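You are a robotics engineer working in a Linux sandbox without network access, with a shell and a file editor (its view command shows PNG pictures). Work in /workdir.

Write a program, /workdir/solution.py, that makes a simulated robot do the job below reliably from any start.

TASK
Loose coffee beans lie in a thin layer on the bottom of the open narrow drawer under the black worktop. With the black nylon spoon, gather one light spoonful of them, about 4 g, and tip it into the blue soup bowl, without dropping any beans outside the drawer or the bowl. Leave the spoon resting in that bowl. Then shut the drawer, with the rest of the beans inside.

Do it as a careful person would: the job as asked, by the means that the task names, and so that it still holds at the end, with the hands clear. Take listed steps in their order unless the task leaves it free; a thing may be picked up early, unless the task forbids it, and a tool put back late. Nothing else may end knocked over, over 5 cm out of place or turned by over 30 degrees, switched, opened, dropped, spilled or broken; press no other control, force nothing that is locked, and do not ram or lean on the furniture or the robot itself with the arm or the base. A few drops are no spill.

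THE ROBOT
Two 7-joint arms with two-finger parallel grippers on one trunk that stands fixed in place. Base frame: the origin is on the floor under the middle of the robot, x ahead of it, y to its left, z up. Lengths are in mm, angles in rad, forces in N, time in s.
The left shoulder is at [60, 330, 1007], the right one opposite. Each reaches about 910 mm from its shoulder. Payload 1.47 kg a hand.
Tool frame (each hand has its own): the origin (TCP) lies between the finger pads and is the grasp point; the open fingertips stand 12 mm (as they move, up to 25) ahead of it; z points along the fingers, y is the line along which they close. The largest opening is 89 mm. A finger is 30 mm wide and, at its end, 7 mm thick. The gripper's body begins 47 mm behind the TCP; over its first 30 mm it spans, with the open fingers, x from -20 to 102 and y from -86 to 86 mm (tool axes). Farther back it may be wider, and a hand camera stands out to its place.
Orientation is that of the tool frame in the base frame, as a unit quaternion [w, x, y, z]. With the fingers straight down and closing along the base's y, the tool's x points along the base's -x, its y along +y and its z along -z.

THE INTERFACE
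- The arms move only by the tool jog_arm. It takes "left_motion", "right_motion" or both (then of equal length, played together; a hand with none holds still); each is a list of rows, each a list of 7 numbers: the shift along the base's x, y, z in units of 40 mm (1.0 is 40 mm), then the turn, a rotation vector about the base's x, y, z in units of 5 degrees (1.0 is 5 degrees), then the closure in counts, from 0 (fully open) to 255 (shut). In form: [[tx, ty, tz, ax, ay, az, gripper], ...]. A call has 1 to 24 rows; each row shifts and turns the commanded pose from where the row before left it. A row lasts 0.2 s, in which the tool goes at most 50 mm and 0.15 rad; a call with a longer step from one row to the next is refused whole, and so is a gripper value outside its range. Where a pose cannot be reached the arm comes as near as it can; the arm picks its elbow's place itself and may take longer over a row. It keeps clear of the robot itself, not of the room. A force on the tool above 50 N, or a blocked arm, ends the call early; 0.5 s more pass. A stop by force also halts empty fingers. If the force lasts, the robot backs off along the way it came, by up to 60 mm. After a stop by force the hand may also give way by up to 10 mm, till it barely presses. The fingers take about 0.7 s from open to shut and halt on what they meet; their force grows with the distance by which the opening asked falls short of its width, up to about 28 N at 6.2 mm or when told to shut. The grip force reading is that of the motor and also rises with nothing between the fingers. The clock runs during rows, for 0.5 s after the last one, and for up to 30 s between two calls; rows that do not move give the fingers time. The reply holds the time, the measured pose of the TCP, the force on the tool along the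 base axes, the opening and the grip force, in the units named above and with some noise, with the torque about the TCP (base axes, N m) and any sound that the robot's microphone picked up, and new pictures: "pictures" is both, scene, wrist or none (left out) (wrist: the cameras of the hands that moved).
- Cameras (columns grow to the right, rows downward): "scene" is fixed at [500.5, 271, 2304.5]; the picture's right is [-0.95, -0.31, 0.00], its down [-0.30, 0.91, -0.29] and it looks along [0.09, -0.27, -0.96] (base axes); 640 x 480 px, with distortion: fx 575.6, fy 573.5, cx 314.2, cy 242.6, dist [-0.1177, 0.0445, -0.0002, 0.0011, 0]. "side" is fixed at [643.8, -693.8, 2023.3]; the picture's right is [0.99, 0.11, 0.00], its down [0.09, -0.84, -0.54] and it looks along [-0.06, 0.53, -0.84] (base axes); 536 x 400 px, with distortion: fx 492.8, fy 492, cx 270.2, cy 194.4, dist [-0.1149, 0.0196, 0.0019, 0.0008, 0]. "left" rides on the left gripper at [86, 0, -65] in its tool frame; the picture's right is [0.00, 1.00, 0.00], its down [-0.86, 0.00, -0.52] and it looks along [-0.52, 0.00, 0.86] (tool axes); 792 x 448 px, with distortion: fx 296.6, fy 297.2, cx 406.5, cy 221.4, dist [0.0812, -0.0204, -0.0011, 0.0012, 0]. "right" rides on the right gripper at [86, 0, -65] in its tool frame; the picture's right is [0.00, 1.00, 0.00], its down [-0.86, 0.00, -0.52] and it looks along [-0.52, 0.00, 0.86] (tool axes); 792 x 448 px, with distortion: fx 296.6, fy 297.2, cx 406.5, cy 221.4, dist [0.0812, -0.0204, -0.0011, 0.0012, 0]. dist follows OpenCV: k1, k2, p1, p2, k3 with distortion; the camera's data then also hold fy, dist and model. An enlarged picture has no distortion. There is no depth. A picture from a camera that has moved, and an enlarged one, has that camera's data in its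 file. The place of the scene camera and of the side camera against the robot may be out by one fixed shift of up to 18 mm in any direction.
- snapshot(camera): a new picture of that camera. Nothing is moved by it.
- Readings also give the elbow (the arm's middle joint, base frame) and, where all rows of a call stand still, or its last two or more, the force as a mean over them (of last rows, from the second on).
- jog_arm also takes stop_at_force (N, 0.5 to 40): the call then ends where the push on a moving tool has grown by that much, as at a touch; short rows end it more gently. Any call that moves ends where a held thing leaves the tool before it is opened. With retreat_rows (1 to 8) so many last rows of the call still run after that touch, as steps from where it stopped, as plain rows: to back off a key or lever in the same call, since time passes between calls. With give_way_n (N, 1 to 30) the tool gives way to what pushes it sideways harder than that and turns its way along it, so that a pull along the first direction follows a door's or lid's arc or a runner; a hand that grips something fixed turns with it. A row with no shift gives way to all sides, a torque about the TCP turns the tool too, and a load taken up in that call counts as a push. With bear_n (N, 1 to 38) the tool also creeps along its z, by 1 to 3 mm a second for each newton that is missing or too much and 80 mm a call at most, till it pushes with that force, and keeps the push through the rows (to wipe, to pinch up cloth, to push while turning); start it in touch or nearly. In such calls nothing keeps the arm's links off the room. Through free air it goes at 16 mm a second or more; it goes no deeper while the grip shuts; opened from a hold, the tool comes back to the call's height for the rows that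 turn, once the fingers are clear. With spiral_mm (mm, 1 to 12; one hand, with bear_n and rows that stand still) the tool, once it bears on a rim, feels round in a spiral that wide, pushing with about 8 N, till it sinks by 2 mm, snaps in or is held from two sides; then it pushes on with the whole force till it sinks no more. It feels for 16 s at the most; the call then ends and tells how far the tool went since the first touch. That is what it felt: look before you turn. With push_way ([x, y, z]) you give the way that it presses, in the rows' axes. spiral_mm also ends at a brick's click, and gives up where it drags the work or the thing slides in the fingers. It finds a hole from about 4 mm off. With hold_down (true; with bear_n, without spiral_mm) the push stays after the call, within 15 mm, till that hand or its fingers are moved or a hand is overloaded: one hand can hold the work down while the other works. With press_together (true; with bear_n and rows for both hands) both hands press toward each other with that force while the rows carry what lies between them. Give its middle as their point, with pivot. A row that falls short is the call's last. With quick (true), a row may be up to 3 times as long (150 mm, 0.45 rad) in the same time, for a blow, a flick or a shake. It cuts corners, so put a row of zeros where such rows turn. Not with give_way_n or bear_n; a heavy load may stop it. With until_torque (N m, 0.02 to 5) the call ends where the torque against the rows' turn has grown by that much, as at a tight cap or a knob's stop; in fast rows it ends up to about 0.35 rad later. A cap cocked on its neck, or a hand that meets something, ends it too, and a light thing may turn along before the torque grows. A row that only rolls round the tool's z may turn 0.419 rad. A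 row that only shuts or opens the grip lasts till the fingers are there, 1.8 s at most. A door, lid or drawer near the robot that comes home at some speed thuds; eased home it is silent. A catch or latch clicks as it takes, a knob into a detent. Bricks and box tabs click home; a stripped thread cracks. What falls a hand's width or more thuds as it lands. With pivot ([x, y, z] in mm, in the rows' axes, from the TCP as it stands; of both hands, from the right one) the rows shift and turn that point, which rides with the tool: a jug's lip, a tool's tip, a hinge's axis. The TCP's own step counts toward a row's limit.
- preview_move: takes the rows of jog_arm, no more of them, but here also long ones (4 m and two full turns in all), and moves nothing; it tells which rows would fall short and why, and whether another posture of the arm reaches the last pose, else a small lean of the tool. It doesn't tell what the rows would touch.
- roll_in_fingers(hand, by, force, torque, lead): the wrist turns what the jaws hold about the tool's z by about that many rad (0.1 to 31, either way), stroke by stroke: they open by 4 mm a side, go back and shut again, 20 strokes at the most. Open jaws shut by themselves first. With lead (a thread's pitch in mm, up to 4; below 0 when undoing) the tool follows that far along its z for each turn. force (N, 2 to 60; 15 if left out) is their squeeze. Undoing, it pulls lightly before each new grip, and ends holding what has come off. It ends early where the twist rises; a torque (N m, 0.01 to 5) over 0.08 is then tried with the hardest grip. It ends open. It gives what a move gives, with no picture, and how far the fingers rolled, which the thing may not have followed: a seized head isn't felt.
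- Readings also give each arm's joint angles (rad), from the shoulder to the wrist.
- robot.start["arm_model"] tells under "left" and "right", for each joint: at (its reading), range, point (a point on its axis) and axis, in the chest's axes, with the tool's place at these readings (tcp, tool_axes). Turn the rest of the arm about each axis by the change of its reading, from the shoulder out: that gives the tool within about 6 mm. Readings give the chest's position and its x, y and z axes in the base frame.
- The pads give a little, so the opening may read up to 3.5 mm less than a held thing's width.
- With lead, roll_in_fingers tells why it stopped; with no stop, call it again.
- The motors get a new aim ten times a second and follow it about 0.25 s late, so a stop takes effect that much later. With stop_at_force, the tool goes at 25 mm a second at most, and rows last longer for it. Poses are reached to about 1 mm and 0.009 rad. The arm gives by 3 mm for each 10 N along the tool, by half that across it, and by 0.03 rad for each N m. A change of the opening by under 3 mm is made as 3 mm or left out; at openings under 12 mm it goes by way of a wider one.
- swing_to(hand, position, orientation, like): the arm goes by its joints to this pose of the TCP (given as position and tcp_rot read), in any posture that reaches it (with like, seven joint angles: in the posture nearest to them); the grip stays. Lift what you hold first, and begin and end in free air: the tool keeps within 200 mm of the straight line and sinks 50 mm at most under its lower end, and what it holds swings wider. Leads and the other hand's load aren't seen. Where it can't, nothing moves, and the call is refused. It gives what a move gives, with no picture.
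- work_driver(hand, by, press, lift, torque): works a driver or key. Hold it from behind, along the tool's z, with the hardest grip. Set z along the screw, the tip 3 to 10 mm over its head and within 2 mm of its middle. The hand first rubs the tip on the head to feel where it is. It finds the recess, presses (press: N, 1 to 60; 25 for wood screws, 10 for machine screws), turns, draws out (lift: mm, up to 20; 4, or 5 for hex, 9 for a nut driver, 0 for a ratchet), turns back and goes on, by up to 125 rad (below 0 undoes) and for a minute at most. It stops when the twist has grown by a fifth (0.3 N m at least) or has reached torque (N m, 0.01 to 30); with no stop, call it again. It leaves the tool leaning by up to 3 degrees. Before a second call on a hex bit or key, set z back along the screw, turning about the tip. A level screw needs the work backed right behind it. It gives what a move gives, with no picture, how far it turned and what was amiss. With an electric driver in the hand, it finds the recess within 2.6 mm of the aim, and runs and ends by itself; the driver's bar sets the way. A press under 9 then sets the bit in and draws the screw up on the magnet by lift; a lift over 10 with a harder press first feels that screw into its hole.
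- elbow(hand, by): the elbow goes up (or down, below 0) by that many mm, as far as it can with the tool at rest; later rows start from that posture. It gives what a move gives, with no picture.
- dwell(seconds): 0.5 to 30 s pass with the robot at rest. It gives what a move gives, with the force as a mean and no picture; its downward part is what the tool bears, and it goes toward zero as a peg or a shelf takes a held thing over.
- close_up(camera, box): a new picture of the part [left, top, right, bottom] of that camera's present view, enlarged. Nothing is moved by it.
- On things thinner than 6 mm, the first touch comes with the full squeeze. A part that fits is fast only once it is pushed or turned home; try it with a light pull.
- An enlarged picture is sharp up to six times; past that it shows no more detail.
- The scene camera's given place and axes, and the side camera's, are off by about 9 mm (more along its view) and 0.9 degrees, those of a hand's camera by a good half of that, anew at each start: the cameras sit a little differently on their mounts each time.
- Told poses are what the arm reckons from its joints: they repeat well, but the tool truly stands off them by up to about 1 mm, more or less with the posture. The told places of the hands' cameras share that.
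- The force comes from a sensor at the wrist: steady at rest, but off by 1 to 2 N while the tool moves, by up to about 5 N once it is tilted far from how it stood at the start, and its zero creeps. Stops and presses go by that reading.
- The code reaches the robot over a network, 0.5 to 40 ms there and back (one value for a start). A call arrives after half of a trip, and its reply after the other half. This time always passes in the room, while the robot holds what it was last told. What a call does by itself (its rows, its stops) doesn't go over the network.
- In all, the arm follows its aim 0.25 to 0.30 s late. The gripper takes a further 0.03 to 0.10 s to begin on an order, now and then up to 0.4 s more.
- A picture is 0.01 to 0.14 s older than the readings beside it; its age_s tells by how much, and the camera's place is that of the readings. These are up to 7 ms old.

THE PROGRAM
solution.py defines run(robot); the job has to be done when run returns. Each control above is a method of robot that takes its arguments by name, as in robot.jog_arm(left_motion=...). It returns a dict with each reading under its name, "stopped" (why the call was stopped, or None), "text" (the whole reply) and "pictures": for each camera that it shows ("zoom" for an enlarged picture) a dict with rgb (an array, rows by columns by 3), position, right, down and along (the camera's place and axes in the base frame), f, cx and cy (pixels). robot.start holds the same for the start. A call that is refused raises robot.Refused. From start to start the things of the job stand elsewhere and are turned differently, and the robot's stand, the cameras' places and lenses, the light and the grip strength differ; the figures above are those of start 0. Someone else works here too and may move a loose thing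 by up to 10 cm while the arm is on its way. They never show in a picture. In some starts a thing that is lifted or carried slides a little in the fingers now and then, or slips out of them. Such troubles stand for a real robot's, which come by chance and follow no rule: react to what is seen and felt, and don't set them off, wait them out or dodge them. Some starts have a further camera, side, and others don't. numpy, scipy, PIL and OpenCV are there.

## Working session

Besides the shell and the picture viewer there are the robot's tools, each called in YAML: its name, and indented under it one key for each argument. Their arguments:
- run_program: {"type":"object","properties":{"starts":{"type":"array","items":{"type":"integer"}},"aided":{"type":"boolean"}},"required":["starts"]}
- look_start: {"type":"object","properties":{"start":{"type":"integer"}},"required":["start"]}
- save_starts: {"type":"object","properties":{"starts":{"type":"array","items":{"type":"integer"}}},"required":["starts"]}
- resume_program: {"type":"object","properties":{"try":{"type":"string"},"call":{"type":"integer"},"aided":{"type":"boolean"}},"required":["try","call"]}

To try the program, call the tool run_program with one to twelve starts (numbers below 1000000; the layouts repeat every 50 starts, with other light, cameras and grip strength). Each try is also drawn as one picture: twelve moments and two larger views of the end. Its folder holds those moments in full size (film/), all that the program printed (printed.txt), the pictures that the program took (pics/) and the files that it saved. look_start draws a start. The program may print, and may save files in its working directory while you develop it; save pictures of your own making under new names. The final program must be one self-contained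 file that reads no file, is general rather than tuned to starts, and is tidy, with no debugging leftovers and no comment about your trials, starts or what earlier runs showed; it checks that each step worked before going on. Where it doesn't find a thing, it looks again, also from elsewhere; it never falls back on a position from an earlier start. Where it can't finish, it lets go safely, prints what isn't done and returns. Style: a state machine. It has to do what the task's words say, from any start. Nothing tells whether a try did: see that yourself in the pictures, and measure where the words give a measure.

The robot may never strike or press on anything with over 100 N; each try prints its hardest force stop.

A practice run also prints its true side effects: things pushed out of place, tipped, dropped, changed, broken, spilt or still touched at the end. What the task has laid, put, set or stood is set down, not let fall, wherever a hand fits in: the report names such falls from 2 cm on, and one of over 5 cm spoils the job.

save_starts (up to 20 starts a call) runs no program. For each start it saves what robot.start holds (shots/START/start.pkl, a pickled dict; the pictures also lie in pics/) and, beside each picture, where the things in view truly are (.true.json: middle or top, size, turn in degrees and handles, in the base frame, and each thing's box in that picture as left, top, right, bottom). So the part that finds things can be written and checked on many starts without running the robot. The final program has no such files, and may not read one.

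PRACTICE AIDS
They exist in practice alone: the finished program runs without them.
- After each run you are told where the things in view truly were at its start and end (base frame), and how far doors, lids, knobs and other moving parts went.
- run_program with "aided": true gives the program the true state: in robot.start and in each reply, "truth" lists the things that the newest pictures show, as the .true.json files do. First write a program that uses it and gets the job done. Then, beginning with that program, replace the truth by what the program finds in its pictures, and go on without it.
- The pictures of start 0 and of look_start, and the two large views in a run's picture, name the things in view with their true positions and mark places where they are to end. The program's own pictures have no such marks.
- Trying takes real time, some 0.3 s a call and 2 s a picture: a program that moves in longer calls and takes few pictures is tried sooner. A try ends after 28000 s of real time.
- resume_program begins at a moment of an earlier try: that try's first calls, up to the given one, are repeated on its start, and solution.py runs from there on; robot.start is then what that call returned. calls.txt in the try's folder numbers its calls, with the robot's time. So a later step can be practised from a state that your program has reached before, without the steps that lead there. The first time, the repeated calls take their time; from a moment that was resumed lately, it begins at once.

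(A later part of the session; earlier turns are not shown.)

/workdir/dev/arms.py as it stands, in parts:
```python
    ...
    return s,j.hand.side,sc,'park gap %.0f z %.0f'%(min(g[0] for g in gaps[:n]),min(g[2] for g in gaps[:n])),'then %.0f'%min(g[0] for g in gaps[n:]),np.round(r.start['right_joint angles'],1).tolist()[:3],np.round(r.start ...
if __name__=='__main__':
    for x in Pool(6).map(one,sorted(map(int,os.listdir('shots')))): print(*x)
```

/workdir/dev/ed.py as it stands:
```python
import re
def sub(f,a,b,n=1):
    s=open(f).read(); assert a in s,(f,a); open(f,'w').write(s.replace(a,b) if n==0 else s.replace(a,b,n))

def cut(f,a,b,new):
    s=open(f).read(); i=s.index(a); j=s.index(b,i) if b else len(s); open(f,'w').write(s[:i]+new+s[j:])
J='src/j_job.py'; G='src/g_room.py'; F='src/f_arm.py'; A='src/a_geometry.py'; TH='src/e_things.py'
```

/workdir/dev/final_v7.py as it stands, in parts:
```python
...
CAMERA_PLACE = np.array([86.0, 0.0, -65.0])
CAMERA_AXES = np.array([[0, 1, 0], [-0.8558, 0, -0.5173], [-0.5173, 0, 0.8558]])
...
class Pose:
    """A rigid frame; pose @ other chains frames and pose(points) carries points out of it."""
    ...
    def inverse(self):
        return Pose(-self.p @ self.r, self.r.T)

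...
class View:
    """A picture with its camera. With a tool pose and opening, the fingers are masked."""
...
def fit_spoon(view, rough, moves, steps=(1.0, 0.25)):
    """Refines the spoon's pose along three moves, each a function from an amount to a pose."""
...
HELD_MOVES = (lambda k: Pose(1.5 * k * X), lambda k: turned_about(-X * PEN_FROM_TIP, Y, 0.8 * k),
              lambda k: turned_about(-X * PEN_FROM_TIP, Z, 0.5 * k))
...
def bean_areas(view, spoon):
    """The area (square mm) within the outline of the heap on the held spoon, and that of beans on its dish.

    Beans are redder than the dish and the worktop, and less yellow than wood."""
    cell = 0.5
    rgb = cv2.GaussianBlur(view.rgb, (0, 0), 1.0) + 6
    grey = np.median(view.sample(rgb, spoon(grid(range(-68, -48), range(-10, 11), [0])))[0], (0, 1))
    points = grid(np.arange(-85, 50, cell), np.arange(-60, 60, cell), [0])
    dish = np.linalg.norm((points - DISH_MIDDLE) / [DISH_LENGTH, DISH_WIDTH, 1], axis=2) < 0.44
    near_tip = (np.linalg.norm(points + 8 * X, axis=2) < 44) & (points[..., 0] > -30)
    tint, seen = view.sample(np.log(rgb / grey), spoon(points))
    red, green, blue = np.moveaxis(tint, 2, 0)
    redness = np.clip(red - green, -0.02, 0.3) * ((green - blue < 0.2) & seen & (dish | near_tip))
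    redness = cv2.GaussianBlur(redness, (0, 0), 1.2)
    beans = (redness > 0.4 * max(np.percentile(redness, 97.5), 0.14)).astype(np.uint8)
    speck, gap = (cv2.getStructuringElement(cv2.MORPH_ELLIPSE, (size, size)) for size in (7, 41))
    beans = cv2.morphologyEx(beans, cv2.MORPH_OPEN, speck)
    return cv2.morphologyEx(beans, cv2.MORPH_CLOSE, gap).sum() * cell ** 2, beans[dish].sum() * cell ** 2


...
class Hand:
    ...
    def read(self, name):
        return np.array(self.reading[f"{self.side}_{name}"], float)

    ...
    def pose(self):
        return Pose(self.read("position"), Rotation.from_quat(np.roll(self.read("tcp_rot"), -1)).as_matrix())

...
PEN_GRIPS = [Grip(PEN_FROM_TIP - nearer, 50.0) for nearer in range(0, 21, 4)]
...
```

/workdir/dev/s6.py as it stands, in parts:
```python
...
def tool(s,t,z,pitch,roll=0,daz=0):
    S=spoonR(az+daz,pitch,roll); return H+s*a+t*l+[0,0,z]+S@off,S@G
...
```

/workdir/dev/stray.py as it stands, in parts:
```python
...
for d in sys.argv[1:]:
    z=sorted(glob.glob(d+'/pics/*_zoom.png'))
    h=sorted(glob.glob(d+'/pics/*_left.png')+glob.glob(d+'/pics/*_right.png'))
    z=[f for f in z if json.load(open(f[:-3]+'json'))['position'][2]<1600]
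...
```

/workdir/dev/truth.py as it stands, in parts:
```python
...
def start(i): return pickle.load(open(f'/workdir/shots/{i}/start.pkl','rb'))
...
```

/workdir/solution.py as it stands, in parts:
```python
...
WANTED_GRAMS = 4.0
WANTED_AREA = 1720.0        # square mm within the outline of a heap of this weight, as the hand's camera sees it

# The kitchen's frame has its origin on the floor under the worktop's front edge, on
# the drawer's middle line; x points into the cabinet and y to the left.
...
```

resume_program:
  try: "runs/089_start165982"
  call: 80

```text
start 165982: the program ran to its end; ended at 159 s after 0 calls; force stops 0; side effects: pan spoon is still touched; something was spilt; picture: runs/091_start165982/film.png
truly, at the start (base frame, mm): nylon spoon middle [667.0, 163.0, 919.0], turned 98.0 degrees; narrow cabinet drawer middle [391.0, -249.0, 767.0], slid to 420.0 (shut 0.0, open 430.0); soup bowl middle [712.0, -207.0, 943.0], turned -100.0 degrees; dishwasher cycle button middle [547.0, 37.0, 812.0], slid to -0.0 (shut 0.0, open 2.0); dishwasher dry button middle [549.0, 7.0, 805.0], slid to -0.0 (shut 0.0, open 2.0); dishwasher start button middle [551.0, -27.0, 805.0], slid to -0.0 (shut 0.0, open 2.0)
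truly, at the end (base frame, mm): nylon spoon middle [470.0, -272.0, 958.0], turned -86.0 degrees; narrow cabinet drawer middle [391.0, -249.0, 767.0], slid to 420.0 (shut 0.0, open 430.0); soup bowl middle [712.0, -207.0, 943.0], turned -100.0 degrees; dishwasher start button middle [551.0, -27.0, 805.0], slid to -0.0 (shut 0.0, open 2.0); dishwasher dry button middle [549.0, 7.0, 805.0], slid to -0.0 (shut 0.0, open 2.0); front left burner knob middle [568.0, -577.0, 842.0], turned to 0.0 degrees (shut 0.0, open 200.0); dishwasher cycle button middle [547.0, 37.0, 812.0], slid to -0.0 (shut 0.0, open 2.0); back left burner knob middle [573.0, -654.0, 842.0], turned to 0.0 degrees (shut 0.0, open 200.0)
truly, parts that move: narrow cabinet drawer slides from 0 (shut) to 430 (open) mm: 420 at the start, 420 to 420 on the way, 420 at the end; dishwasher cycle button slides from 0 (shut) to 2 (open) mm: -0 at the start, -0 to -0 on the way, -0 at the end; dishwasher dry button slides from 0 (shut) to 2 (open) mm: -0 at the start, -0 to -0 on the way, -0 at the end; dishwasher start button slides from 0 (shut) to 2 (open) mm: -0 at the start, -0 to -0 on the way, -0 at the end; front left burner knob turns from 0 (shut) to 200 (open) degrees: 0 at the start, 0 to 0 on the way, 0 at the end; foil box lid turns from 0 (shut) to 130 (open) degrees: 58 at the start, 58 to 58 on the way, 58 at the end; sign slider slides from 0 (shut) to 88 (open) mm: -0 at the start, -0 to -0 on the way, -0 at the end; back left burner knob turns from 0 (shut) to 200 (open) degrees: 0 at the start, 0 to 0 on the way, 0 at the end
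```

```bash
cd /workdir && cp dev/final_v7.py solution.py && echo restored
```

```text
restored
```

```bash
cd /workdir && for r in 050 051 052; do tail -4 runs/${r}_*/calls.txt | tr '\n' ';'; echo; done; printf 'def run(robot):\n    pass\n' > solution.py
```

```text
63 129.1 s jog_arm;64 131.6 s jog_arm;65 135.2 s jog_arm;66 135.2 s close_up;
98 199.6 s jog_arm;99 202.7 s jog_arm;100 206.2 s jog_arm;101 206.3 s close_up;
155 330.8 s jog_arm;156 333.3 s jog_arm;157 336.9 s jog_arm;158 336.9 s close_up;
```

resume_program:
  try: "runs/089_start165982"
  call: 83

```text
start 165982: the program ran to its end; ended at 169 s after 0 calls; force stops 0; side effects: pan spoon is still touched; something was spilt; picture: runs/092_start165982/film.png
truly, at the start (base frame, mm): nylon spoon middle [667.0, 163.0, 919.0], turned 98.0 degrees; narrow cabinet drawer middle [391.0, -249.0, 767.0], slid to 420.0 (shut 0.0, open 430.0); soup bowl middle [712.0, -207.0, 943.0], turned -100.0 degrees; dishwasher cycle button middle [547.0, 37.0, 812.0], slid to -0.0 (shut 0.0, open 2.0); dishwasher dry button middle [549.0, 7.0, 805.0], slid to -0.0 (shut 0.0, open 2.0); dishwasher start button middle [551.0, -27.0, 805.0], slid to -0.0 (shut 0.0, open 2.0)
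truly, at the end (base frame, mm): nylon spoon middle [633.0, -141.0, 1010.0], turned -129.0 degrees; narrow cabinet drawer middle [391.0, -249.0, 767.0], slid to 420.0 (shut 0.0, open 430.0); soup bowl middle [712.0, -207.0, 943.0], turned -100.0 degrees; dishwasher start button middle [551.0, -27.0, 805.0], slid to -0.0 (shut 0.0, open 2.0); dishwasher dry button middle [549.0, 7.0, 805.0], slid to -0.0 (shut 0.0, open 2.0); dishwasher cycle button middle [547.0, 37.0, 812.0], slid to -0.0 (shut 0.0, open 2.0); sea salt canister middle [952.0, -129.0, 1023.0], turned -128.0 degrees; cooking spray can middle [963.0, -226.0, 1021.0], turned -126.0 degrees; spray can cap middle [963.0, -226.0, 1144.0], turned -126.0 degrees; oil bottle middle [957.0, -321.0, 1021.0], turned -76.0 degrees; lid middle [957.0, -321.0, 1121.0], turned -76.0 degrees; peppercorn jar middle [1032.0, -139.0, 985.0], turned -86.0 degrees
truly, parts that move: narrow cabinet drawer slides from 0 (shut) to 430 (open) mm: 420 at the start, 420 to 420 on the way, 420 at the end; dishwasher cycle button slides from 0 (shut) to 2 (open) mm: -0 at the start, -0 to -0 on the way, -0 at the end; dishwasher dry button slides from 0 (shut) to 2 (open) mm: -0 at the start, -0 to -0 on the way, -0 at the end; dishwasher start button slides from 0 (shut) to 2 (open) mm: -0 at the start, -0 to -0 on the way, -0 at the end; front left burner knob turns from 0 (shut) to 200 (open) degrees: 0 at the start, 0 to 0 on the way, 0 at the end; back left burner knob turns from 0 (shut) to 200 (open) degrees: 0 at the start, 0 to 0 on the way, 0 at the end
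```

```bash
cd /workdir && cp dev/final_v7.py solution.py && echo restored
```

```text
restored
```

```bash
cd /workdir && for d in runs/090_start249916 runs/089_start111912 runs/087_start783758; do echo $d $(grep close_up $d/calls.txt | tail -3 | head -1); done
```

```text
runs/090_start249916 67 133.9 s close_up
runs/089_start111912 70 148.4 s close_up
runs/087_start783758 67 124.5 s close_up
```

```bash
cd /workdir && printf 'def run(robot):\n    pass\n' > solution.py
```

```text
(no output)
```

resume_program:
  try: "runs/090_start249916"
  call: 67

```text
start 249916: the program ran to its end; ended at 134 s after 0 calls; force stops 0; side effects: spilled 4 ml or g; pan spoon is still touched; something was spilt; picture: runs/093_start249916/film.png
truly, at the start (base frame, mm): nylon spoon middle [823.0, 370.0, 919.0], turned 49.0 degrees; narrow cabinet drawer middle [416.0, -151.0, 767.0], slid to 420.0 (shut 0.0, open 430.0); soup bowl middle [777.0, -10.0, 943.0], turned -172.0 degrees
truly, at the end (base frame, mm): nylon spoon middle [688.0, 32.0, 1010.0], turned -115.0 degrees; narrow cabinet drawer middle [416.0, -151.0, 767.0], slid to 420.0 (shut 0.0, open 430.0); soup bowl middle [777.0, -10.0, 943.0], turned -172.0 degrees; dishwasher start button middle [564.0, 78.0, 805.0], slid to -0.0 (shut 0.0, open 2.0); dishwasher dry button middle [560.0, 112.0, 805.0], slid to -0.0 (shut 0.0, open 2.0); dishwasher cycle button middle [557.0, 142.0, 812.0], slid to -0.0 (shut 0.0, open 2.0); sea salt canister middle [970.0, -3.0, 1023.0], turned -125.0 degrees; cooking spray can middle [986.0, -100.0, 1021.0], turned -123.0 degrees; spray can cap middle [986.0, -100.0, 1144.0], turned -123.0 degrees; peppercorn jar middle [1051.0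, -9.0, 985.0], turned -83.0 degrees; oil bottle middle [985.0, -194.0, 1021.0], turned -73.0 degrees; lid middle [985.0, -194.0, 1121.0], turned -73.0 degrees
truly, parts that move: narrow cabinet drawer slides from 0 (shut) to 430 (open) mm: 420 at the start, 420 to 420 on the way, 420 at the end; dishwasher cycle button slides from 0 (shut) to 2 (open) mm: -0 at the start, -0 to -0 on the way, -0 at the end; dishwasher dry button slides from 0 (shut) to 2 (open) mm: -0 at the start, -0 to -0 on the way, -0 at the end; dishwasher start button slides from 0 (shut) to 2 (open) mm: -0 at the start, -0 to -0 on the way, -0 at the end; front left burner knob turns from 0 (shut) to 200 (open) degrees: 0 at the start, 0 to 0 on the way, 0 at the end; foil box lid turns from 0 (shut) to 130 (open) degrees: 58 at the start, 58 to 58 on the way, 58 at the end; sign slider slides from 0 (shut) to 88 (open) mm: -0 at the start, -0 to -0 on the way, -0 at the end; back left burner knob turns from 0 (shut) to 200 (open) degrees: 0 at the start, 0 to 0 on the way, 0 at the end
```

resume_program:
  try: "runs/089_start111912"
  call: 70

```text
start 111912: the program ran to its end; ended at 148 s after 0 calls; force stops 0; side effects: spilled 3 ml or g; pan spoon is still touched; something was spilt; picture: runs/094_start111912/film.png
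truly, at the start (base frame, mm): nylon spoon middle [866.0, 254.0, 919.0], turned 165.0 degrees; narrow cabinet drawer middle [379.0, -186.0, 767.0], slid to 420.0 (shut 0.0, open 430.0); soup bowl middle [784.0, -56.0, 943.0], turned -88.0 degrees
truly, at the end (base frame, mm): nylon spoon middle [696.0, -9.0, 1011.0], turned -118.0 degrees; narrow cabinet drawer middle [379.0, -186.0, 767.0], slid to 420.0 (shut 0.0, open 430.0); soup bowl middle [784.0, -56.0, 943.0], turned -88.0 degrees; dishwasher start button middle [549.0, 27.0, 805.0], slid to -0.0 (shut 0.0, open 2.0); dishwasher dry button middle [549.0, 61.0, 805.0], slid to -0.0 (shut 0.0, open 2.0); dishwasher cycle button middle [548.0, 91.0, 812.0], slid to -0.0 (shut 0.0, open 2.0); sea salt canister middle [945.0, -93.0, 1023.0], turned -131.0 degrees; cooking spray can middle [952.0, -191.0, 1021.0], turned -129.0 degrees; spray can cap middle [952.0, -191.0, 1144.0], turned -129.0 degrees; peppercorn jar middle [1025.0, -108.0, 985.0], turned -89.0 degrees; oil bottle middle [941.0, -285.0, 1021.0], turned -79.0 degrees; lid middle [941.0, -285.0, 1121.0], turned -79.0 degrees; foil box lid middle [1084.0, 19.0, 990.0], turned to 58.0 degrees (shut 0.0, open 130.0); foil box middle [1076.0, 8.0, 941.0], turned -36.0 degrees; foil roll middle [1079.0, 12.0, 936.0], turned -36.0 degrees
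truly, parts that move: narrow cabinet drawer slides from 0 (shut) to 430 (open) mm: 420 at the start, 420 to 420 on the way, 420 at the end; dishwasher cycle button slides from 0 (shut) to 2 (open) mm: -0 at the start, -0 to -0 on the way, -0 at the end; dishwasher dry button slides from 0 (shut) to 2 (open) mm: -0 at the start, -0 to -0 on the way, -0 at the end; dishwasher start button slides from 0 (shut) to 2 (open) mm: -0 at the start, -0 to -0 on the way, -0 at the end; front left burner knob turns from 0 (shut) to 200 (open) degrees: 0 at the start, 0 to 0 on the way, 0 at the end; foil box lid turns from 0 (shut) to 130 (open) degrees: 58 at the start, 58 to 58 on the way, 58 at the end; sign slider slides from 0 (shut) to 88 (open) mm: -0 at the start, -0 to -0 on the way, -0 at the end; back left burner knob turns from 0 (shut) to 200 (open) degrees: 0 at the start, 0 to 0 on the way, 0 at the end
```

```bash
cd /workdir && cp dev/final_v7.py solution.py && echo restored
```

```text
restored
```

```bash
cd /workdir && cat > dev/thin.py <<'E'
import glob,json,pickle,os
from multiprocessing import Pool
src=open('dev/final_v7.py').read().replace("return cv2.morphologyEx(beans, cv2.MORPH_CLOSE, gap).sum() * cell ** 2, beans[dish].sum() * cell ** 2","return beans")
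exec(src)
def load(f):
    j=json.load(open(f[:-3]+'json')); j['rgb']=cv2.imread(f)[...,::-1]
    c=View(j).camera; r=c.r@Rotation.from_matrix(CAMERA_AXES).as_matrix()
    return View(j,Pose(c.p-r@CAMERA_PLACE,r),11.)
def one(d):
    cv2.setNumThreads(1)
    z=sorted(glob.glob(d+'/pics/*_zoom.png')); h=sorted(glob.glob(d+'/pics/*_left.png')+glob.glob(d+'/pics/*_right.png'))[-2]
    z=[f for f in z if f<h]; v=load(z[1])
    fit=max((fit_spoon(v,v.tool@g.held.inverse(),HELD_MOVES,(1.5,.5,.25)) for g in PEN_GRIPS[::2]),key=lambda f:f.visible)
    held=fit.pose.inverse()@v.tool; out=[]
    for f in z[2:]:
        v=load(f); b=bean_areas(v,v.tool@held.inverse())
        out.append([cv2.morphologyEx(b,cv2.MORPH_CLOSE,cv2.getStructuringElement(2,(s,s))).sum()/4 for s in (41,1)])
    return d.split('start')[1],fit.visible,out
if __name__=='__main__':
    R=Pool(4).map(one,sorted(glob.glob('runs/08[5-9]*')+glob.glob('runs/090*'))); pickle.dump(R,open('/tmp/thin.pkl','wb'))
    print('; '.join('%s %d/%d'%(s,*o[-1][::-1]) for s,v,o in sorted(R,key=lambda r:r[2][-1][1])))
    a=np.array([r[2][-1] for r in R]); q=a[:,1]/a[:,0]; print(np.percentile(q,[0,5,25,50,75,100]).round(2),a.mean(0),a.std(0),min(r[1] for r in R))
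E
python3 dev/thin.py
```

```text
184488 680/934; 165982 1038/1612; 914486 1178/1635; 498609 1195/1558; 719106 1221/1549; 822345 1235/1569; 690707 1246/1662; 880296 1285/1730; 763454 1286/1513; 805480 1302/1695; 596649 1303/1656; 102392 1305/1689; 101667 1308/1512; 325 1308/1629; 160439 1322/1733; 111912 1333/1702; 783758 1347/1616; 203176 1355/1646; 95555 1356/1651; 585793 1380/1763; 877863 1382/1731; 30973 1384/1800; 782500 1393/1709; 955154 1394/1725; 1089 1397/1810; 416028 1413/1722; 1039 1419/1793; 964364 1430/1774; 236652 1435/1709; 11165 1437/1832; 39 1448/1820; 798770 1451/1733; 429475 1464/1853; 139977 1468/1754; 810951 1478/1798; 835761 1482/1760; 67510 1483/1924; 738687 1484/1776; 249916 1489/1781; 209044 1506/1950; 879921 1511/1900; 669684 1513/1931; 891448 1513/1863; 251541 1520/1881; 672033 1527/2002; 932131 1530/1852; 765672 1532/1657; 455524 1555/1935; 948269 1569/1926; 38135 1574/2047; 588268 1606/1915; 953047 1608/1884; 639653 1616/1920; 369090 1618/1947; 74629 1679/1935
[0.64 0.74 0.77 0.8  0.83 0.92] [1753.18181818 1405.69090909] [169.4574595  160.58670105] 0.36882087574389816
```

```bash
cd /workdir && sed -i 's/z=\[f for f in z if f<h\]; v=load(z\[1\])/v=load(z[1])/; /print(/d' dev/thin.py && python3 dev/thin.py && python3 - <<'E'
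import pickle,numpy as np
R=pickle.load(open('/tmp/thin.pkl','rb'))
g=lambda a:4*(a/1720)**1.5
for k,n in((-4,'judge'),(-3,'over bowl')):
    v=sorted((round(min(o[k][0],o[k][1]/.76)),round(o[k][0]),s) for s,_,o in R if len(o)>=-k); print(n,v[:5],'mean g new/old %.2f %.2f'%(np.mean([g(x[0]) for x in v]),np.mean([g(x[1]) for x in v])))
exec(open('dev/ed.py').read())
sub(A,'''as the hand's camera sees it
''','''as the hand's camera sees it
HEAP_COVER = 0.76           # beans that cover less of their outline than this lie too thinly to count in full
''')
sub(TH,'''    return cv2.morphologyEx(beans, cv2.MORPH_CLOSE, gap).sum() * cell ** 2, beans[dish].sum() * cell ** 2
''','''    heap = min(cv2.morphologyEx(beans, cv2.MORPH_CLOSE, gap).sum(), beans.sum() / HEAP_COVER)
    return heap * cell ** 2, beans[dish].sum() * cell ** 2
''')
import random,glob
used={int(d.split('start')[-1]) for d in glob.glob('runs/*')}
random.seed(78); s=[random.randrange(10000,999999) for _ in range(12)]; assert not used&set(s); print(s)
E
python3 dev/build.py && cp solution.py dev/final_v8.py && cp -r src dev/src_v8 && diff dev/final_v7.py solution.py
```

```text
judge [(1366, 1612, '165982'), (1512, 1512, '101667'), (1514, 1514, '763454'), (1550, 1550, '719106'), (1553, 1553, '914486')] mean g new/old 4.15 4.17
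over bowl [(1024, 1401, '165982'), (1264, 1408, '783758'), (1267, 1493, '585793'), (1311, 1453, '498609'), (1323, 1410, '719106')] mean g new/old 3.40 3.67
[864042, 206774, 110687, 324796, 979297, 707099, 775903, 923949, 279840, 789509, 458249, 954042]
1539 lines
19a20
> HEAP_COVER = 0.76           # beans that cover less of their outline than this lie too thinly to count in full
505c506,507
<     return cv2.morphologyEx(beans, cv2.MORPH_CLOSE, gap).sum() * cell ** 2, beans[dish].sum() * cell ** 2
---
>     heap = min(cv2.morphologyEx(beans, cv2.MORPH_CLOSE, gap).sum(), beans.sum() / HEAP_COVER)
>     return heap * cell ** 2, beans[dish].sum() * cell ** 2
```

run_program:
  starts: [165982]

```text
start 165982: the program ran to its end; ended at 213 s after 109 calls; force stops 0; side effects: none; picture: runs/095_start165982/film.png
truly, at the start (base frame, mm): nylon spoon middle [667.0, 163.0, 919.0], turned 98.0 degrees; narrow cabinet drawer middle [391.0, -249.0, 767.0], slid to 420.0 (shut 0.0, open 430.0); soup bowl middle [712.0, -207.0, 943.0], turned -100.0 degrees; dishwasher cycle button middle [547.0, 37.0, 812.0], slid to -0.0 (shut 0.0, open 2.0); dishwasher dry button middle [549.0, 7.0, 805.0], slid to -0.0 (shut 0.0, open 2.0); dishwasher start button middle [551.0, -27.0, 805.0], slid to -0.0 (shut 0.0, open 2.0)
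truly, at the end (base frame, mm): nylon spoon middle [678.0, -172.0, 964.0], turned -127.0 degrees; narrow cabinet drawer middle [810.0, -221.0, 767.0], slid to -0.0 (shut 0.0, open 430.0); soup bowl middle [712.0, -207.0, 943.0], turned -100.0 degrees; dishwasher start button middle [551.0, -27.0, 805.0], slid to -0.0 (shut 0.0, open 2.0); dishwasher dry button middle [549.0, 7.0, 805.0], slid to -0.0 (shut 0.0, open 2.0); dishwasher cycle button middle [547.0, 37.0, 812.0], slid to -0.0 (shut 0.0, open 2.0); front left burner knob middle [568.0, -577.0, 842.0], turned to 0.0 degrees (shut 0.0, open 200.0); sign slider middle [531.0, 176.0, 599.0], slid to -0.0 (shut 0.0, open 88.0)
truly, parts that move: narrow cabinet drawer slides from 0 (shut) to 430 (open) mm: 420 at the start, -0 to 420 on the way, -0 at the end; dishwasher cycle button slides from 0 (shut) to 2 (open) mm: -0 at the start, -0 to -0 on the way, -0 at the end; dishwasher dry button slides from 0 (shut) to 2 (open) mm: -0 at the start, -0 to -0 on the way, -0 at the end; dishwasher start button slides from 0 (shut) to 2 (open) mm: -0 at the start, -0 to -0 on the way, -0 at the end; front left burner knob turns from 0 (shut) to 200 (open) degrees: 0 at the start, 0 to 0 on the way, 0 at the end; foil box lid turns from 0 (shut) to 130 (open) degrees: 58 at the start, 58 to 58 on the way, 58 at the end; sign slider slides from 0 (shut) to 88 (open) mm: -0 at the start, -0 to -0 on the way, -0 at the end; back left burner knob turns from 0 (shut) to 200 (open) degrees: 0 at the start, 0 to 0 on the way, 0 at the end
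```

run_program:
  starts: [864042,206774,110687,324796,979297,707099,775903,923949,279840,789509,458249,954042]

```text
start 864042: the program ran to its end; ended at 244 s after 118 calls; force stops 0; side effects: none; picture: runs/096_start864042/film.png
truly, at the start (base frame, mm): nylon spoon middle [808.0, -95.0, 919.0], turned -53.0 degrees; narrow cabinet drawer middle [401.0, -151.0, 767.0], slid to 420.0 (shut 0.0, open 430.0); soup bowl middle [663.0, -251.0, 943.0], turned -178.0 degrees
truly, at the end (base frame, mm): nylon spoon middle [631.0, -216.0, 962.0], turned -131.0 degrees; narrow cabinet drawer middle [820.0, -185.0, 767.0], slid to -0.0 (shut 0.0, open 430.0); soup bowl middle [663.0, -251.0, 943.0], turned -178.0 degrees; dishwasher start button middle [593.0, 45.0, 805.0], slid to -0.0 (shut 0.0, open 2.0); front left burner knob middle [528.0, -502.0, 842.0], turned to 0.0 degrees (shut 0.0, open 200.0); sign slider middle [604.0, 248.0, 599.0], slid to -0.0 (shut 0.0, open 88.0)
truly, parts that move: narrow cabinet drawer slides from 0 (shut) to 430 (open) mm: 420 at the start, -0 to 420 on the way, -0 at the end; dishwasher start button slides from 0 (shut) to 2 (open) mm: -0 at the start, -0 to -0 on the way, -0 at the end; dishwasher dry button slides from 0 (shut) to 2 (open) mm: -0 at the start, -0 to -0 on the way, -0 at the end; dishwasher cycle button slides from 0 (shut) to 2 (open) mm: -0 at the start, -0 to -0 on the way, -0 at the end; front left burner knob turns from 0 (shut) to 200 (open) degrees: 0 at the start, 0 to 0 on the way, 0 at the end; foil box lid turns from 0 (shut) to 130 (open) degrees: 58 at the start, 58 to 58 on the way, 58 at the end; sign slider slides from 0 (shut) to 88 (open) mm: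 -0 at the start, -0 to -0 on the way, -0 at the end; back left burner knob turns from 0 (shut) to 200 (open) degrees: 0 at the start, 0 to 0 on the way, 0 at the end

start 206774: the program ran to its end; ended at 198 s after 100 calls; force stops 0; side effects: none; picture: runs/096_start206774/film.png
truly, at the start (base frame, mm): nylon spoon middle [906.0, 174.0, 919.0], turned -43.0 degrees; narrow cabinet drawer middle [418.0, -71.0, 767.0], slid to 420.0 (shut 0.0, open 430.0); soup bowl middle [750.0, -192.0, 943.0], turned -10.0 degrees
truly, at the end (base frame, mm): nylon spoon middle [714.0, -162.0, 962.0], turned -129.0 degrees; narrow cabinet drawer middle [836.0, -106.0, 767.0], slid to -0.0 (shut 0.0, open 430.0); soup bowl middle [750.0, -192.0, 943.0], turned -10.0 degrees; dishwasher start button middle [610.0, 124.0, 805.0], slid to -0.0 (shut 0.0, open 2.0); dishwasher dry button middle [613.0, 158.0, 805.0], slid to -0.0 (shut 0.0, open 2.0); dishwasher cycle button middle [615.0, 188.0, 812.0], slid to -0.0 (shut 0.0, open 2.0); front left burner knob middle [544.0, -422.0, 842.0], turned to 0.0 degrees (shut 0.0, open 200.0); sign slider middle [621.0, 328.0, 599.0], slid to -0.0 (shut 0.0, open 88.0)
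truly, parts that move: narrow cabinet drawer slides from 0 (shut) to 430 (open) mm: 420 at the start, -0 to 420 on the way, -0 at the end; dishwasher start button slides from 0 (shut) to 2 (open) mm: -0 at the start, -0 to -0 on the way, -0 at the end; dishwasher dry button slides from 0 (shut) to 2 (open) mm: -0 at the start, -0 to -0 on the way, -0 at the end; dishwasher cycle button slides from 0 (shut) to 2 (open) mm: -0 at the start, -0 to -0 on the way, -0 at the end; front left burner knob turns from 0 (shut) to 200 (open) degrees: 0 at the start, 0 to 0 on the way, 0 at the end; foil box lid turns from 0 (shut) to 130 (open) degrees: 58 at the start, 58 to 58 on the way, 58 at the end; sign slider slides from 0 (shut) to 88 (open) mm: -0 at the start, -0 to -0 on the way, -0 at the end; back left burner knob turns from 0 (shut) to 200 (open) degrees: 0 at the start, 0 to 0 on the way, 0 at the end

start 110687: the program ran to its end; ended at 221 s after 109 calls; force stops 0; side effects: none; picture: runs/096_start110687/film.png
truly, at the start (base frame, mm): nylon spoon middle [666.0, 81.0, 919.0], turned 110.0 degrees; narrow cabinet drawer middle [391.0, -98.0, 767.0], slid to 420.0 (shut 0.0, open 430.0); soup bowl middle [795.0, -80.0, 943.0], turned -154.0 degrees
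truly, at the end (base frame, mm): nylon spoon middle [752.0, -52.0, 964.0], turned -110.0 degrees; narrow cabinet drawer middle [809.0, -61.0, 767.0], slid to -0.0 (shut 0.0, open 430.0); soup bowl middle [795.0, -80.0, 943.0], turned -154.0 degrees; dishwasher start button middle [546.0, 127.0, 805.0], slid to -0.0 (shut 0.0, open 2.0); dishwasher cycle button middle [541.0, 191.0, 812.0], slid to -0.0 (shut 0.0, open 2.0); front left burner knob middle [576.0, -422.0, 842.0], turned to 0.0 degrees (shut 0.0, open 200.0); sign slider middle [522.0, 330.0, 599.0], slid to -0.0 (shut 0.0, open 88.0)
truly, parts that move: narrow cabinet drawer slides from 0 (shut) to 430 (open) mm: 420 at the start, -0 to 420 on the way, -0 at the end; dishwasher start button slides from 0 (shut) to 2 (open) mm: -0 at the start, -0 to -0 on the way, -0 at the end; dishwasher dry button slides from 0 (shut) to 2 (open) mm: -0 at the start, -0 to -0 on the way, -0 at the end; dishwasher cycle button slides from 0 (shut) to 2 (open) mm: -0 at the start, -0 to -0 on the way, -0 at the end; front left burner knob turns from 0 (shut) to 200 (open) degrees: 0 at the start, 0 to 0 on the way, 0 at the end; foil box lid turns from 0 (shut) to 130 (open) degrees: 58 at the start, 58 to 58 on the way, 58 at the end; sign slider slides from 0 (shut) to 88 (open) mm: -0 at the start, -0 to -0 on the way, -0 at the end; back left burner knob turns from 0 (shut) to 200 (open) degrees: 0 at the start, 0 to 0 on the way, 0 at the end

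start 324796: the program ran to its end; ended at 248 s after 116 calls; force stops 0; side effects: none; picture: runs/096_start324796/film.png
truly, at the start (base frame, mm): nylon spoon middle [736.0, 27.0, 919.0], turned -16.0 degrees; narrow cabinet drawer middle [424.0, -171.0, 767.0], slid to 420.0 (shut 0.0, open 430.0); soup bowl middle [749.0, -210.0, 943.0], turned -34.0 degrees
truly, at the end (base frame, mm): nylon spoon middle [713.0, -181.0, 963.0], turned -129.0 degrees; narrow cabinet drawer middle [844.0, -165.0, 767.0], slid to -0.0 (shut 0.0, open 430.0); soup bowl middle [749.0, -210.0, 943.0], turned -34.0 degrees; dishwasher start button middle [596.0, 42.0, 805.0], slid to -0.0 (shut 0.0, open 2.0); dishwasher cycle button middle [595.0, 106.0, 812.0], slid to -0.0 (shut 0.0, open 2.0); front left burner knob middle [585.0, -508.0, 842.0], turned to 0.0 degrees (shut 0.0, open 200.0); sign slider middle [587.0, 246.0, 599.0], slid to -0.0 (shut 0.0, open 88.0)
truly, parts that move: narrow cabinet drawer slides from 0 (shut) to 430 (open) mm: 420 at the start, -0 to 420 on the way, -0 at the end; dishwasher cycle button slides from 0 (shut) to 2 (open) mm: -0 at the start, -0 to -0 on the way, -0 at the end; dishwasher dry button slides from 0 (shut) to 2 (open) mm: -0 at the start, -0 to -0 on the way, -0 at the end; dishwasher start button slides from 0 (shut) to 2 (open) mm: -0 at the start, -0 to -0 on the way, -0 at the end; front left burner knob turns from 0 (shut) to 200 (open) degrees: 0 at the start, 0 to 0 on the way, 0 at the end; foil box lid turns from 0 (shut) to 130 (open) degrees: 58 at the start, 58 to 58 on the way, 58 at the end; sign slider slides from 0 (shut) to 88 (open) mm: -0 at the start, -0 to -0 on the way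, -0 at the end; back left burner knob turns from 0 (shut) to 200 (open) degrees: 0 at the start, 0 to 0 on the way, 0 at the end

start 979297: the program ran to its end; ended at 172 s after 83 calls; force stops 0; side effects: none; picture: runs/096_start979297/film.png
truly, at the start (base frame, mm): nylon spoon middle [743.0, 239.0, 919.0], turned -154.0 degrees; narrow cabinet drawer middle [432.0, -143.0, 767.0], slid to 420.0 (shut 0.0, open 430.0); soup bowl middle [736.0, -212.0, 943.0], turned 120.0 degrees
truly, at the end (base frame, mm): nylon spoon middle [696.0, -182.0, 964.0], turned -132.0 degrees; narrow cabinet drawer middle [851.0, -166.0, 767.0], slid to -0.0 (shut 0.0, open 430.0); soup bowl middle [736.0, -212.0, 943.0], turned 120.0 degrees; dishwasher start button middle [618.0, 57.0, 805.0], slid to -0.0 (shut 0.0, open 2.0); front left burner knob middle [569.0, -491.0, 842.0], turned to 0.0 degrees (shut 0.0, open 200.0); sign slider middle [623.0, 261.0, 599.0], slid to -0.0 (shut 0.0, open 88.0)
truly, parts that move: narrow cabinet drawer slides from 0 (shut) to 430 (open) mm: 420 at the start, -0 to 420 on the way, -0 at the end; dishwasher cycle button slides from 0 (shut) to 2 (open) mm: -0 at the start, -0 to -0 on the way, -0 at the end; dishwasher dry button slides from 0 (shut) to 2 (open) mm: -0 at the start, -0 to -0 on the way, -0 at the end; dishwasher start button slides from 0 (shut) to 2 (open) mm: -0 at the start, -0 to -0 on the way, -0 at the end; front left burner knob turns from 0 (shut) to 200 (open) degrees: 0 at the start, 0 to 0 on the way, 0 at the end; foil box lid turns from 0 (shut) to 130 (open) degrees: 58 at the start, 58 to 58 on the way, 58 at the end; sign slider slides from 0 (shut) to 88 (open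) mm: -0 at the start, -0 to -0 on the way, -0 at the end; back left burner knob turns from 0 (shut) to 200 (open) degrees: 0 at the start, 0 to 0 on the way, 0 at the end

start 707099: the program ran to its end; ended at 196 s after 101 calls; force stops 0; side effects: none; picture: runs/096_start707099/film.png
truly, at the start (base frame, mm): nylon spoon middle [681.0, 213.0, 919.0], turned 126.0 degrees; narrow cabinet drawer middle [404.0, -239.0, 767.0], slid to 420.0 (shut 0.0, open 430.0); soup bowl middle [665.0, -201.0, 943.0], turned -90.0 degrees; dishwasher cycle button middle [559.0, 47.0, 812.0], slid to -0.0 (shut 0.0, open 2.0); dishwasher dry button middle [561.0, 17.0, 805.0], slid to -0.0 (shut 0.0, open 2.0); dishwasher start button middle [564.0, -17.0, 805.0], slid to -0.0 (shut 0.0, open 2.0)
truly, at the end (base frame, mm): nylon spoon middle [629.0, -169.0, 964.0], turned -137.0 degrees; narrow cabinet drawer middle [823.0, -210.0, 767.0], slid to -0.0 (shut 0.0, open 430.0); soup bowl middle [665.0, -201.0, 943.0], turned -90.0 degrees; dishwasher start button middle [564.0, -17.0, 805.0], slid to -0.0 (shut 0.0, open 2.0); dishwasher cycle button middle [559.0, 47.0, 812.0], slid to -0.0 (shut 0.0, open 2.0); front left burner knob middle [583.0, -567.0, 842.0], turned to 0.0 degrees (shut 0.0, open 200.0); sign slider middle [544.0, 186.0, 599.0], slid to -0.0 (shut 0.0, open 88.0)
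truly, parts that move: narrow cabinet drawer slides from 0 (shut) to 430 (open) mm: 420 at the start, -0 to 420 on the way, -0 at the end; dishwasher cycle button slides from 0 (shut) to 2 (open) mm: -0 at the start, -0 to -0 on the way, -0 at the end; dishwasher dry button slides from 0 (shut) to 2 (open) mm: -0 at the start, -0 to -0 on the way, -0 at the end; dishwasher start button slides from 0 (shut) to 2 (open) mm: -0 at the start, -0 to -0 on the way, -0 at the end; front left burner knob turns from 0 (shut) to 200 (open) degrees: 0 at the start, 0 to 0 on the way, 0 at the end; foil box lid turns from 0 (shut) to 130 (open) degrees: 58 at the start, 58 to 58 on the way, 58 at the end; sign slider slides from 0 (shut) to 88 (open) mm: -0 at the start, -0 to -0 on the way, -0 at the end; back left burner knob turns from 0 (shut) to 200 (open) degrees: 0 at the start, 0 to 0 on the way, 0 at the end

start 775903: the program ran to its end; ended at 163 s after 78 calls; force stops 0; side effects: none; picture: runs/096_start775903/film.png
truly, at the start (base frame, mm): nylon spoon middle [841.0, 386.0, 919.0], turned -139.0 degrees; narrow cabinet drawer middle [424.0, -128.0, 767.0], slid to 420.0 (shut 0.0, open 430.0); soup bowl middle [790.0, 36.0, 943.0], turned 101.0 degrees
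truly, at the end (base frame, mm): nylon spoon middle [747.0, 55.0, 962.0], turned -108.0 degrees; narrow cabinet drawer middle [844.0, -111.0, 767.0], slid to -0.0 (shut 0.0, open 430.0); soup bowl middle [790.0, 36.0, 943.0], turned 101.0 degrees; dishwasher start button middle [590.0, 89.0, 805.0], slid to -0.0 (shut 0.0, open 2.0); dishwasher cycle button middle [588.0, 153.0, 812.0], slid to -0.0 (shut 0.0, open 2.0); front left burner knob middle [593.0, -461.0, 842.0], turned to 0.0 degrees (shut 0.0, open 200.0); sign slider middle [576.0, 293.0, 599.0], slid to -0.0 (shut 0.0, open 88.0)
truly, parts that move: narrow cabinet drawer slides from 0 (shut) to 430 (open) mm: 420 at the start, -0 to 420 on the way, -0 at the end; dishwasher cycle button slides from 0 (shut) to 2 (open) mm: -0 at the start, -0 to -0 on the way, -0 at the end; dishwasher dry button slides from 0 (shut) to 2 (open) mm: -0 at the start, -0 to -0 on the way, -0 at the end; dishwasher start button slides from 0 (shut) to 2 (open) mm: -0 at the start, -0 to -0 on the way, -0 at the end; foil box lid turns from 0 (shut) to 130 (open) degrees: 58 at the start, 58 to 58 on the way, 58 at the end; sign slider slides from 0 (shut) to 88 (open) mm: -0 at the start, -0 to -0 on the way, -0 at the end; front left burner knob turns from 0 (shut) to 200 (open) degrees: 0 at the start, 0 to 0 on the way, 0 at the end; back left burner knob turns from 0 (shut) to 200 (open) degrees: 0 at the start, 0 to 0 on the way, 0 at the end

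start 923949: the program ran to its end; ended at 208 s after 107 calls; force stops 0; side effects: none; picture: runs/096_start923949/film.png
truly, at the start (base frame, mm): nylon spoon middle [681.0, 213.0, 919.0], turned 126.0 degrees; narrow cabinet drawer middle [404.0, -239.0, 767.0], slid to 420.0 (shut 0.0, open 430.0); soup bowl middle [665.0, -201.0, 943.0], turned -90.0 degrees; dishwasher cycle button middle [559.0, 47.0, 812.0], slid to -0.0 (shut 0.0, open 2.0); dishwasher dry button middle [561.0, 17.0, 805.0], slid to -0.0 (shut 0.0, open 2.0); dishwasher start button middle [564.0, -17.0, 805.0], slid to -0.0 (shut 0.0, open 2.0)
truly, at the end (base frame, mm): nylon spoon middle [631.0, -168.0, 963.0], turned -134.0 degrees; narrow cabinet drawer middle [823.0, -210.0, 767.0], slid to -0.0 (shut 0.0, open 430.0); soup bowl middle [665.0, -201.0, 943.0], turned -90.0 degrees; dishwasher cycle button middle [559.0, 47.0, 812.0], slid to -0.0 (shut 0.0, open 2.0); front left burner knob middle [583.0, -567.0, 842.0], turned to 0.0 degrees (shut 0.0, open 200.0); sign slider middle [544.0, 186.0, 599.0], slid to -0.0 (shut 0.0, open 88.0)
truly, parts that move: narrow cabinet drawer slides from 0 (shut) to 430 (open) mm: 420 at the start, -0 to 420 on the way, -0 at the end; dishwasher cycle button slides from 0 (shut) to 2 (open) mm: -0 at the start, -0 to -0 on the way, -0 at the end; dishwasher dry button slides from 0 (shut) to 2 (open) mm: -0 at the start, -0 to -0 on the way, -0 at the end; dishwasher start button slides from 0 (shut) to 2 (open) mm: -0 at the start, -0 to -0 on the way, -0 at the end; front left burner knob turns from 0 (shut) to 200 (open) degrees: 0 at the start, 0 to 0 on the way, 0 at the end; foil box lid turns from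 0 (shut) to 130 (open) degrees: 58 at the start, 58 to 58 on the way, 58 at the end; sign slider slides from 0 (shut) to 88 (open) mm: -0 at the start, -0 to -0 on the way, -0 at the end; back left burner knob turns from 0 (shut) to 200 (open) degrees: 0 at the start, 0 to 0 on the way, 0 at the end

start 279840: the program ran to its end; ended at 121 s after 74 calls; force stops 0; side effects: pan spoon is still touched; picture: runs/096_start279840/film.png
truly, at the start (base frame, mm): nylon spoon middle [342.0, 747.0, 919.0], turned 147.0 degrees; narrow cabinet drawer middle [424.0, 113.0, 767.0], slid to 420.0 (shut 0.0, open 430.0); soup bowl middle [568.0, 428.0, 943.0], turned -8.0 degrees
truly, at the end (base frame, mm): nylon spoon middle [476.0, 155.0, 1010.0], turned -52.0 degrees; narrow cabinet drawer middle [424.0, 113.0, 767.0], slid to 420.0 (shut 0.0, open 430.0); soup bowl middle [568.0, 428.0, 943.0], turned -8.0 degrees; dishwasher start button middle [432.0, 387.0, 805.0], slid to -0.0 (shut 0.0, open 2.0); dishwasher dry button middle [411.0, 413.0, 805.0], slid to -0.0 (shut 0.0, open 2.0); dishwasher cycle button middle [392.0, 437.0, 812.0], slid to -0.0 (shut 0.0, open 2.0); front left burner knob middle [755.0, -59.0, 842.0], turned to 0.0 degrees (shut 0.0, open 200.0)
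truly, parts that move: narrow cabinet drawer slides from 0 (shut) to 430 (open) mm: 420 at the start, 420 to 420 on the way, 420 at the end; dishwasher cycle button slides from 0 (shut) to 2 (open) mm: -0 at the start, -0 to -0 on the way, -0 at the end; dishwasher dry button slides from 0 (shut) to 2 (open) mm: -0 at the start, -0 to -0 on the way, -0 at the end; dishwasher start button slides from 0 (shut) to 2 (open) mm: -0 at the start, -0 to -0 on the way, -0 at the end; front left burner knob turns from 0 (shut) to 200 (open) degrees: 0 at the start, 0 to 0 on the way, 0 at the end; foil box lid turns from 0 (shut) to 130 (open) degrees: 58 at the start, 58 to 58 on the way, 58 at the end; sign slider slides from 0 (shut) to 88 (open) mm: -0 at the start, -0 to -0 on the way, -0 at the end
Trouble in go_to_drawer: the arm fell short
Trouble in start_over: the arm fell short
Trouble in start_over: the arm fell short
Trouble in give_up: the arm fell short
Not done: tip the beans into the bowl, leave the spoon in the bowl, shut the drawer.

start 789509: the program ran to its end; ended at 234 s after 110 calls; force stops 0; side effects: none; picture: runs/096_start789509/film.png
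truly, at the start (base frame, mm): nylon spoon middle [722.0, 113.0, 919.0], turned -56.0 degrees; narrow cabinet drawer middle [402.0, -204.0, 767.0], slid to 420.0 (shut 0.0, open 430.0); soup bowl middle [700.0, -124.0, 943.0], turned -88.0 degrees
truly, at the end (base frame, mm): nylon spoon middle [662.0, -97.0, 962.0], turned -130.0 degrees; narrow cabinet drawer middle [820.0, -247.0, 767.0], slid to -0.0 (shut 0.0, open 430.0); soup bowl middle [700.0, -124.0, 943.0], turned -88.0 degrees; dishwasher start button middle [598.0, -12.0, 805.0], slid to -0.0 (shut 0.0, open 2.0); dishwasher dry button middle [601.0, 22.0, 805.0], slid to -0.0 (shut 0.0, open 2.0); dishwasher cycle button middle [604.0, 51.0, 812.0], slid to -0.0 (shut 0.0, open 2.0); front left burner knob middle [522.0, -557.0, 842.0], turned to 0.0 degrees (shut 0.0, open 200.0); sign slider middle [613.0, 191.0, 599.0], slid to -0.0 (shut 0.0, open 88.0)
truly, parts that move: narrow cabinet drawer slides from 0 (shut) to 430 (open) mm: 420 at the start, -0 to 420 on the way, -0 at the end; dishwasher cycle button slides from 0 (shut) to 2 (open) mm: -0 at the start, -0 to -0 on the way, -0 at the end; dishwasher dry button slides from 0 (shut) to 2 (open) mm: -0 at the start, -0 to -0 on the way, -0 at the end; dishwasher start button slides from 0 (shut) to 2 (open) mm: -0 at the start, -0 to -0 on the way, -0 at the end; front left burner knob turns from 0 (shut) to 200 (open) degrees: 0 at the start, 0 to 0 on the way, 0 at the end; sign slider slides from 0 (shut) to 88 (open) mm: -0 at the start, -0 to -0 on the way, -0 at the end; back left burner knob turns from 0 (shut) to 200 (open) degrees: 0 at the start, 0 to 0 on the way, 0 at the end; narrow cabinet door turns from 0 (shut)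 to 100 (open) degrees: 0 at the start, 0 to 0 on the way, 0 at the end

start 458249: the program ran to its end; ended at 254 s after 125 calls; force stops 0; side effects: none; picture: runs/096_start458249/film.png
truly, at the start (base frame, mm): nylon spoon middle [681.0, 213.0, 919.0], turned 126.0 degrees; narrow cabinet drawer middle [404.0, -239.0, 767.0], slid to 420.0 (shut 0.0, open 430.0); soup bowl middle [665.0, -201.0, 943.0], turned -90.0 degrees; dishwasher cycle button middle [559.0, 47.0, 812.0], slid to -0.0 (shut 0.0, open 2.0)
truly, at the end (base frame, mm): nylon spoon middle [630.0, -169.0, 964.0], turned -137.0 degrees; narrow cabinet drawer middle [823.0, -210.0, 767.0], slid to -0.0 (shut 0.0, open 430.0); soup bowl middle [665.0, -201.0, 943.0], turned -90.0 degrees; dishwasher start button middle [564.0, -17.0, 805.0], slid to -0.0 (shut 0.0, open 2.0); dishwasher dry button middle [561.0, 17.0, 805.0], slid to -0.0 (shut 0.0, open 2.0); dishwasher cycle button middle [559.0, 47.0, 812.0], slid to -0.0 (shut 0.0, open 2.0); front left burner knob middle [583.0, -567.0, 842.0], turned to 0.0 degrees (shut 0.0, open 200.0); sign slider middle [544.0, 186.0, 599.0], slid to -0.0 (shut 0.0, open 88.0)
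truly, parts that move: narrow cabinet drawer slides from 0 (shut) to 430 (open) mm: 420 at the start, -0 to 420 on the way, -0 at the end; dishwasher cycle button slides from 0 (shut) to 2 (open) mm: -0 at the start, -0 to -0 on the way, -0 at the end; dishwasher start button slides from 0 (shut) to 2 (open) mm: -0 at the start, -0 to -0 on the way, -0 at the end; dishwasher dry button slides from 0 (shut) to 2 (open) mm: -0 at the start, -0 to -0 on the way, -0 at the end; front left burner knob turns from 0 (shut) to 200 (open) degrees: 0 at the start, 0 to 0 on the way, 0 at the end; foil box lid turns from 0 (shut) to 130 (open) degrees: 58 at the start, 58 to 58 on the way, 58 at the end; sign slider slides from 0 (shut) to 88 (open) mm: -0 at the start, -0 to -0 on the way, -0 at the end; back left burner knob turns from 0 (shut) to 200 (open) degrees: 0 at the start, 0 to 0 on the way, 0 at the end

start 954042: the program ran to its end; ended at 200 s after 99 calls; force stops 0; side effects: none; picture: runs/096_start954042/film.png
truly, at the start (base frame, mm): nylon spoon middle [808.0, -95.0, 919.0], turned -53.0 degrees; narrow cabinet drawer middle [401.0, -151.0, 767.0], slid to 420.0 (shut 0.0, open 430.0); soup bowl middle [663.0, -251.0, 943.0], turned -178.0 degrees
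truly, at the end (base frame, mm): nylon spoon middle [631.0, -218.0, 962.0], turned -135.0 degrees; narrow cabinet drawer middle [820.0, -185.0, 767.0], slid to -0.0 (shut 0.0, open 430.0); soup bowl middle [663.0, -251.0, 943.0], turned -178.0 degrees; dishwasher start button middle [593.0, 45.0, 805.0], slid to -0.0 (shut 0.0, open 2.0); front left burner knob middle [528.0, -502.0, 842.0], turned to 0.0 degrees (shut 0.0, open 200.0); sign slider middle [604.0, 248.0, 599.0], slid to -0.0 (shut 0.0, open 88.0)
truly, parts that move: narrow cabinet drawer slides from 0 (shut) to 430 (open) mm: 420 at the start, -0 to 420 on the way, -0 at the end; dishwasher start button slides from 0 (shut) to 2 (open) mm: -0 at the start, -0 to -0 on the way, -0 at the end; dishwasher dry button slides from 0 (shut) to 2 (open) mm: -0 at the start, -0 to -0 on the way, -0 at the end; dishwasher cycle button slides from 0 (shut) to 2 (open) mm: -0 at the start, -0 to -0 on the way, -0 at the end; front left burner knob turns from 0 (shut) to 200 (open) degrees: 0 at the start, 0 to 0 on the way, 0 at the end; foil box lid turns from 0 (shut) to 130 (open) degrees: 58 at the start, 58 to 58 on the way, 58 at the end; sign slider slides from 0 (shut) to 88 (open) mm: -0 at the start, -0 to -0 on the way, -0 at the end; back left burner knob turns from 0 (shut) to 200 (open) degrees: 0 at the start, 0 to 0 on the way, 0 at the end
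```

```bash
cd /workdir && awk '{printf "%s:%s:%s ",$1,$2,$4}' runs/096_start279840/calls.txt; cat > solution.py <<'E'
def run(robot):
    print(robot.start["text"])
E
```

```text
1:2.6:swing_to 2:2.6:snapshot 3:2.6:snapshot 4:5.1:swing_to 5:7.1:swing_to 6:8.1:dwell 7:8.1:snapshot 8:10.3:swing_to 9:12.3:swing_to 10:13.3:dwell 11:13.3:snapshot 12:15.1:swing_to 13:16.8:swing_to 14:17.8:dwell 15:17.8:snapshot 16:19.9:swing_to 17:20.9:dwell 18:20.9:snapshot 19:36.9:swing_to 20:36.9:snapshot 21:38.9:jog_arm 22:38.9:snapshot 23:41.3:jog_arm 24:43.0:jog_arm 25:44.2:jog_arm 26:45.8:swing_to 27:46.8:dwell 28:46.8:snapshot 29:53.6:swing_to 30:53.6:snapshot 31:55.6:jog_arm 32:55.6:snapshot 33:57.3:jog_arm 34:60.0:jog_arm 35:60.8:jog_arm 36:63.5:jog_arm 37:64.6:jog_arm 38:64.8:preview_move 39:70.2:jog_arm 40:71.7:jog_arm 41:72.6:jog_arm 42:74.1:jog_arm 43:75.8:jog_arm 44:77.3:jog_arm 45:79.3:swing_to 46:81.2:swing_to 47:82.2:dwell 48:82.2:snapshot 49:87.9:swing_to 50:89.7:swing_to 51:89.7:snapshot 52:91.7:jog_arm 53:91.7:snapshot 54:93.6:jog_arm 55:96.3:jog_arm 56:97.0:jog_arm 57:99.3:jog_arm 58:100.4:jog_arm 59:100.4:close_up 60:102.8:jog_arm 61:107.7:jog_arm 62:111.2:jog_arm 63:111.2:close_up 64:112.4:jog_arm 65:113.5:dwell 66:114.2:jog_arm 67:114.9:jog_arm 68:115.9:dwell 69:116.6:jog_arm 70:117.3:jog_arm 71:118.3:dwell 72:119.0:jog_arm 73:119.7:jog_arm 74:120.8:dwell 
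```

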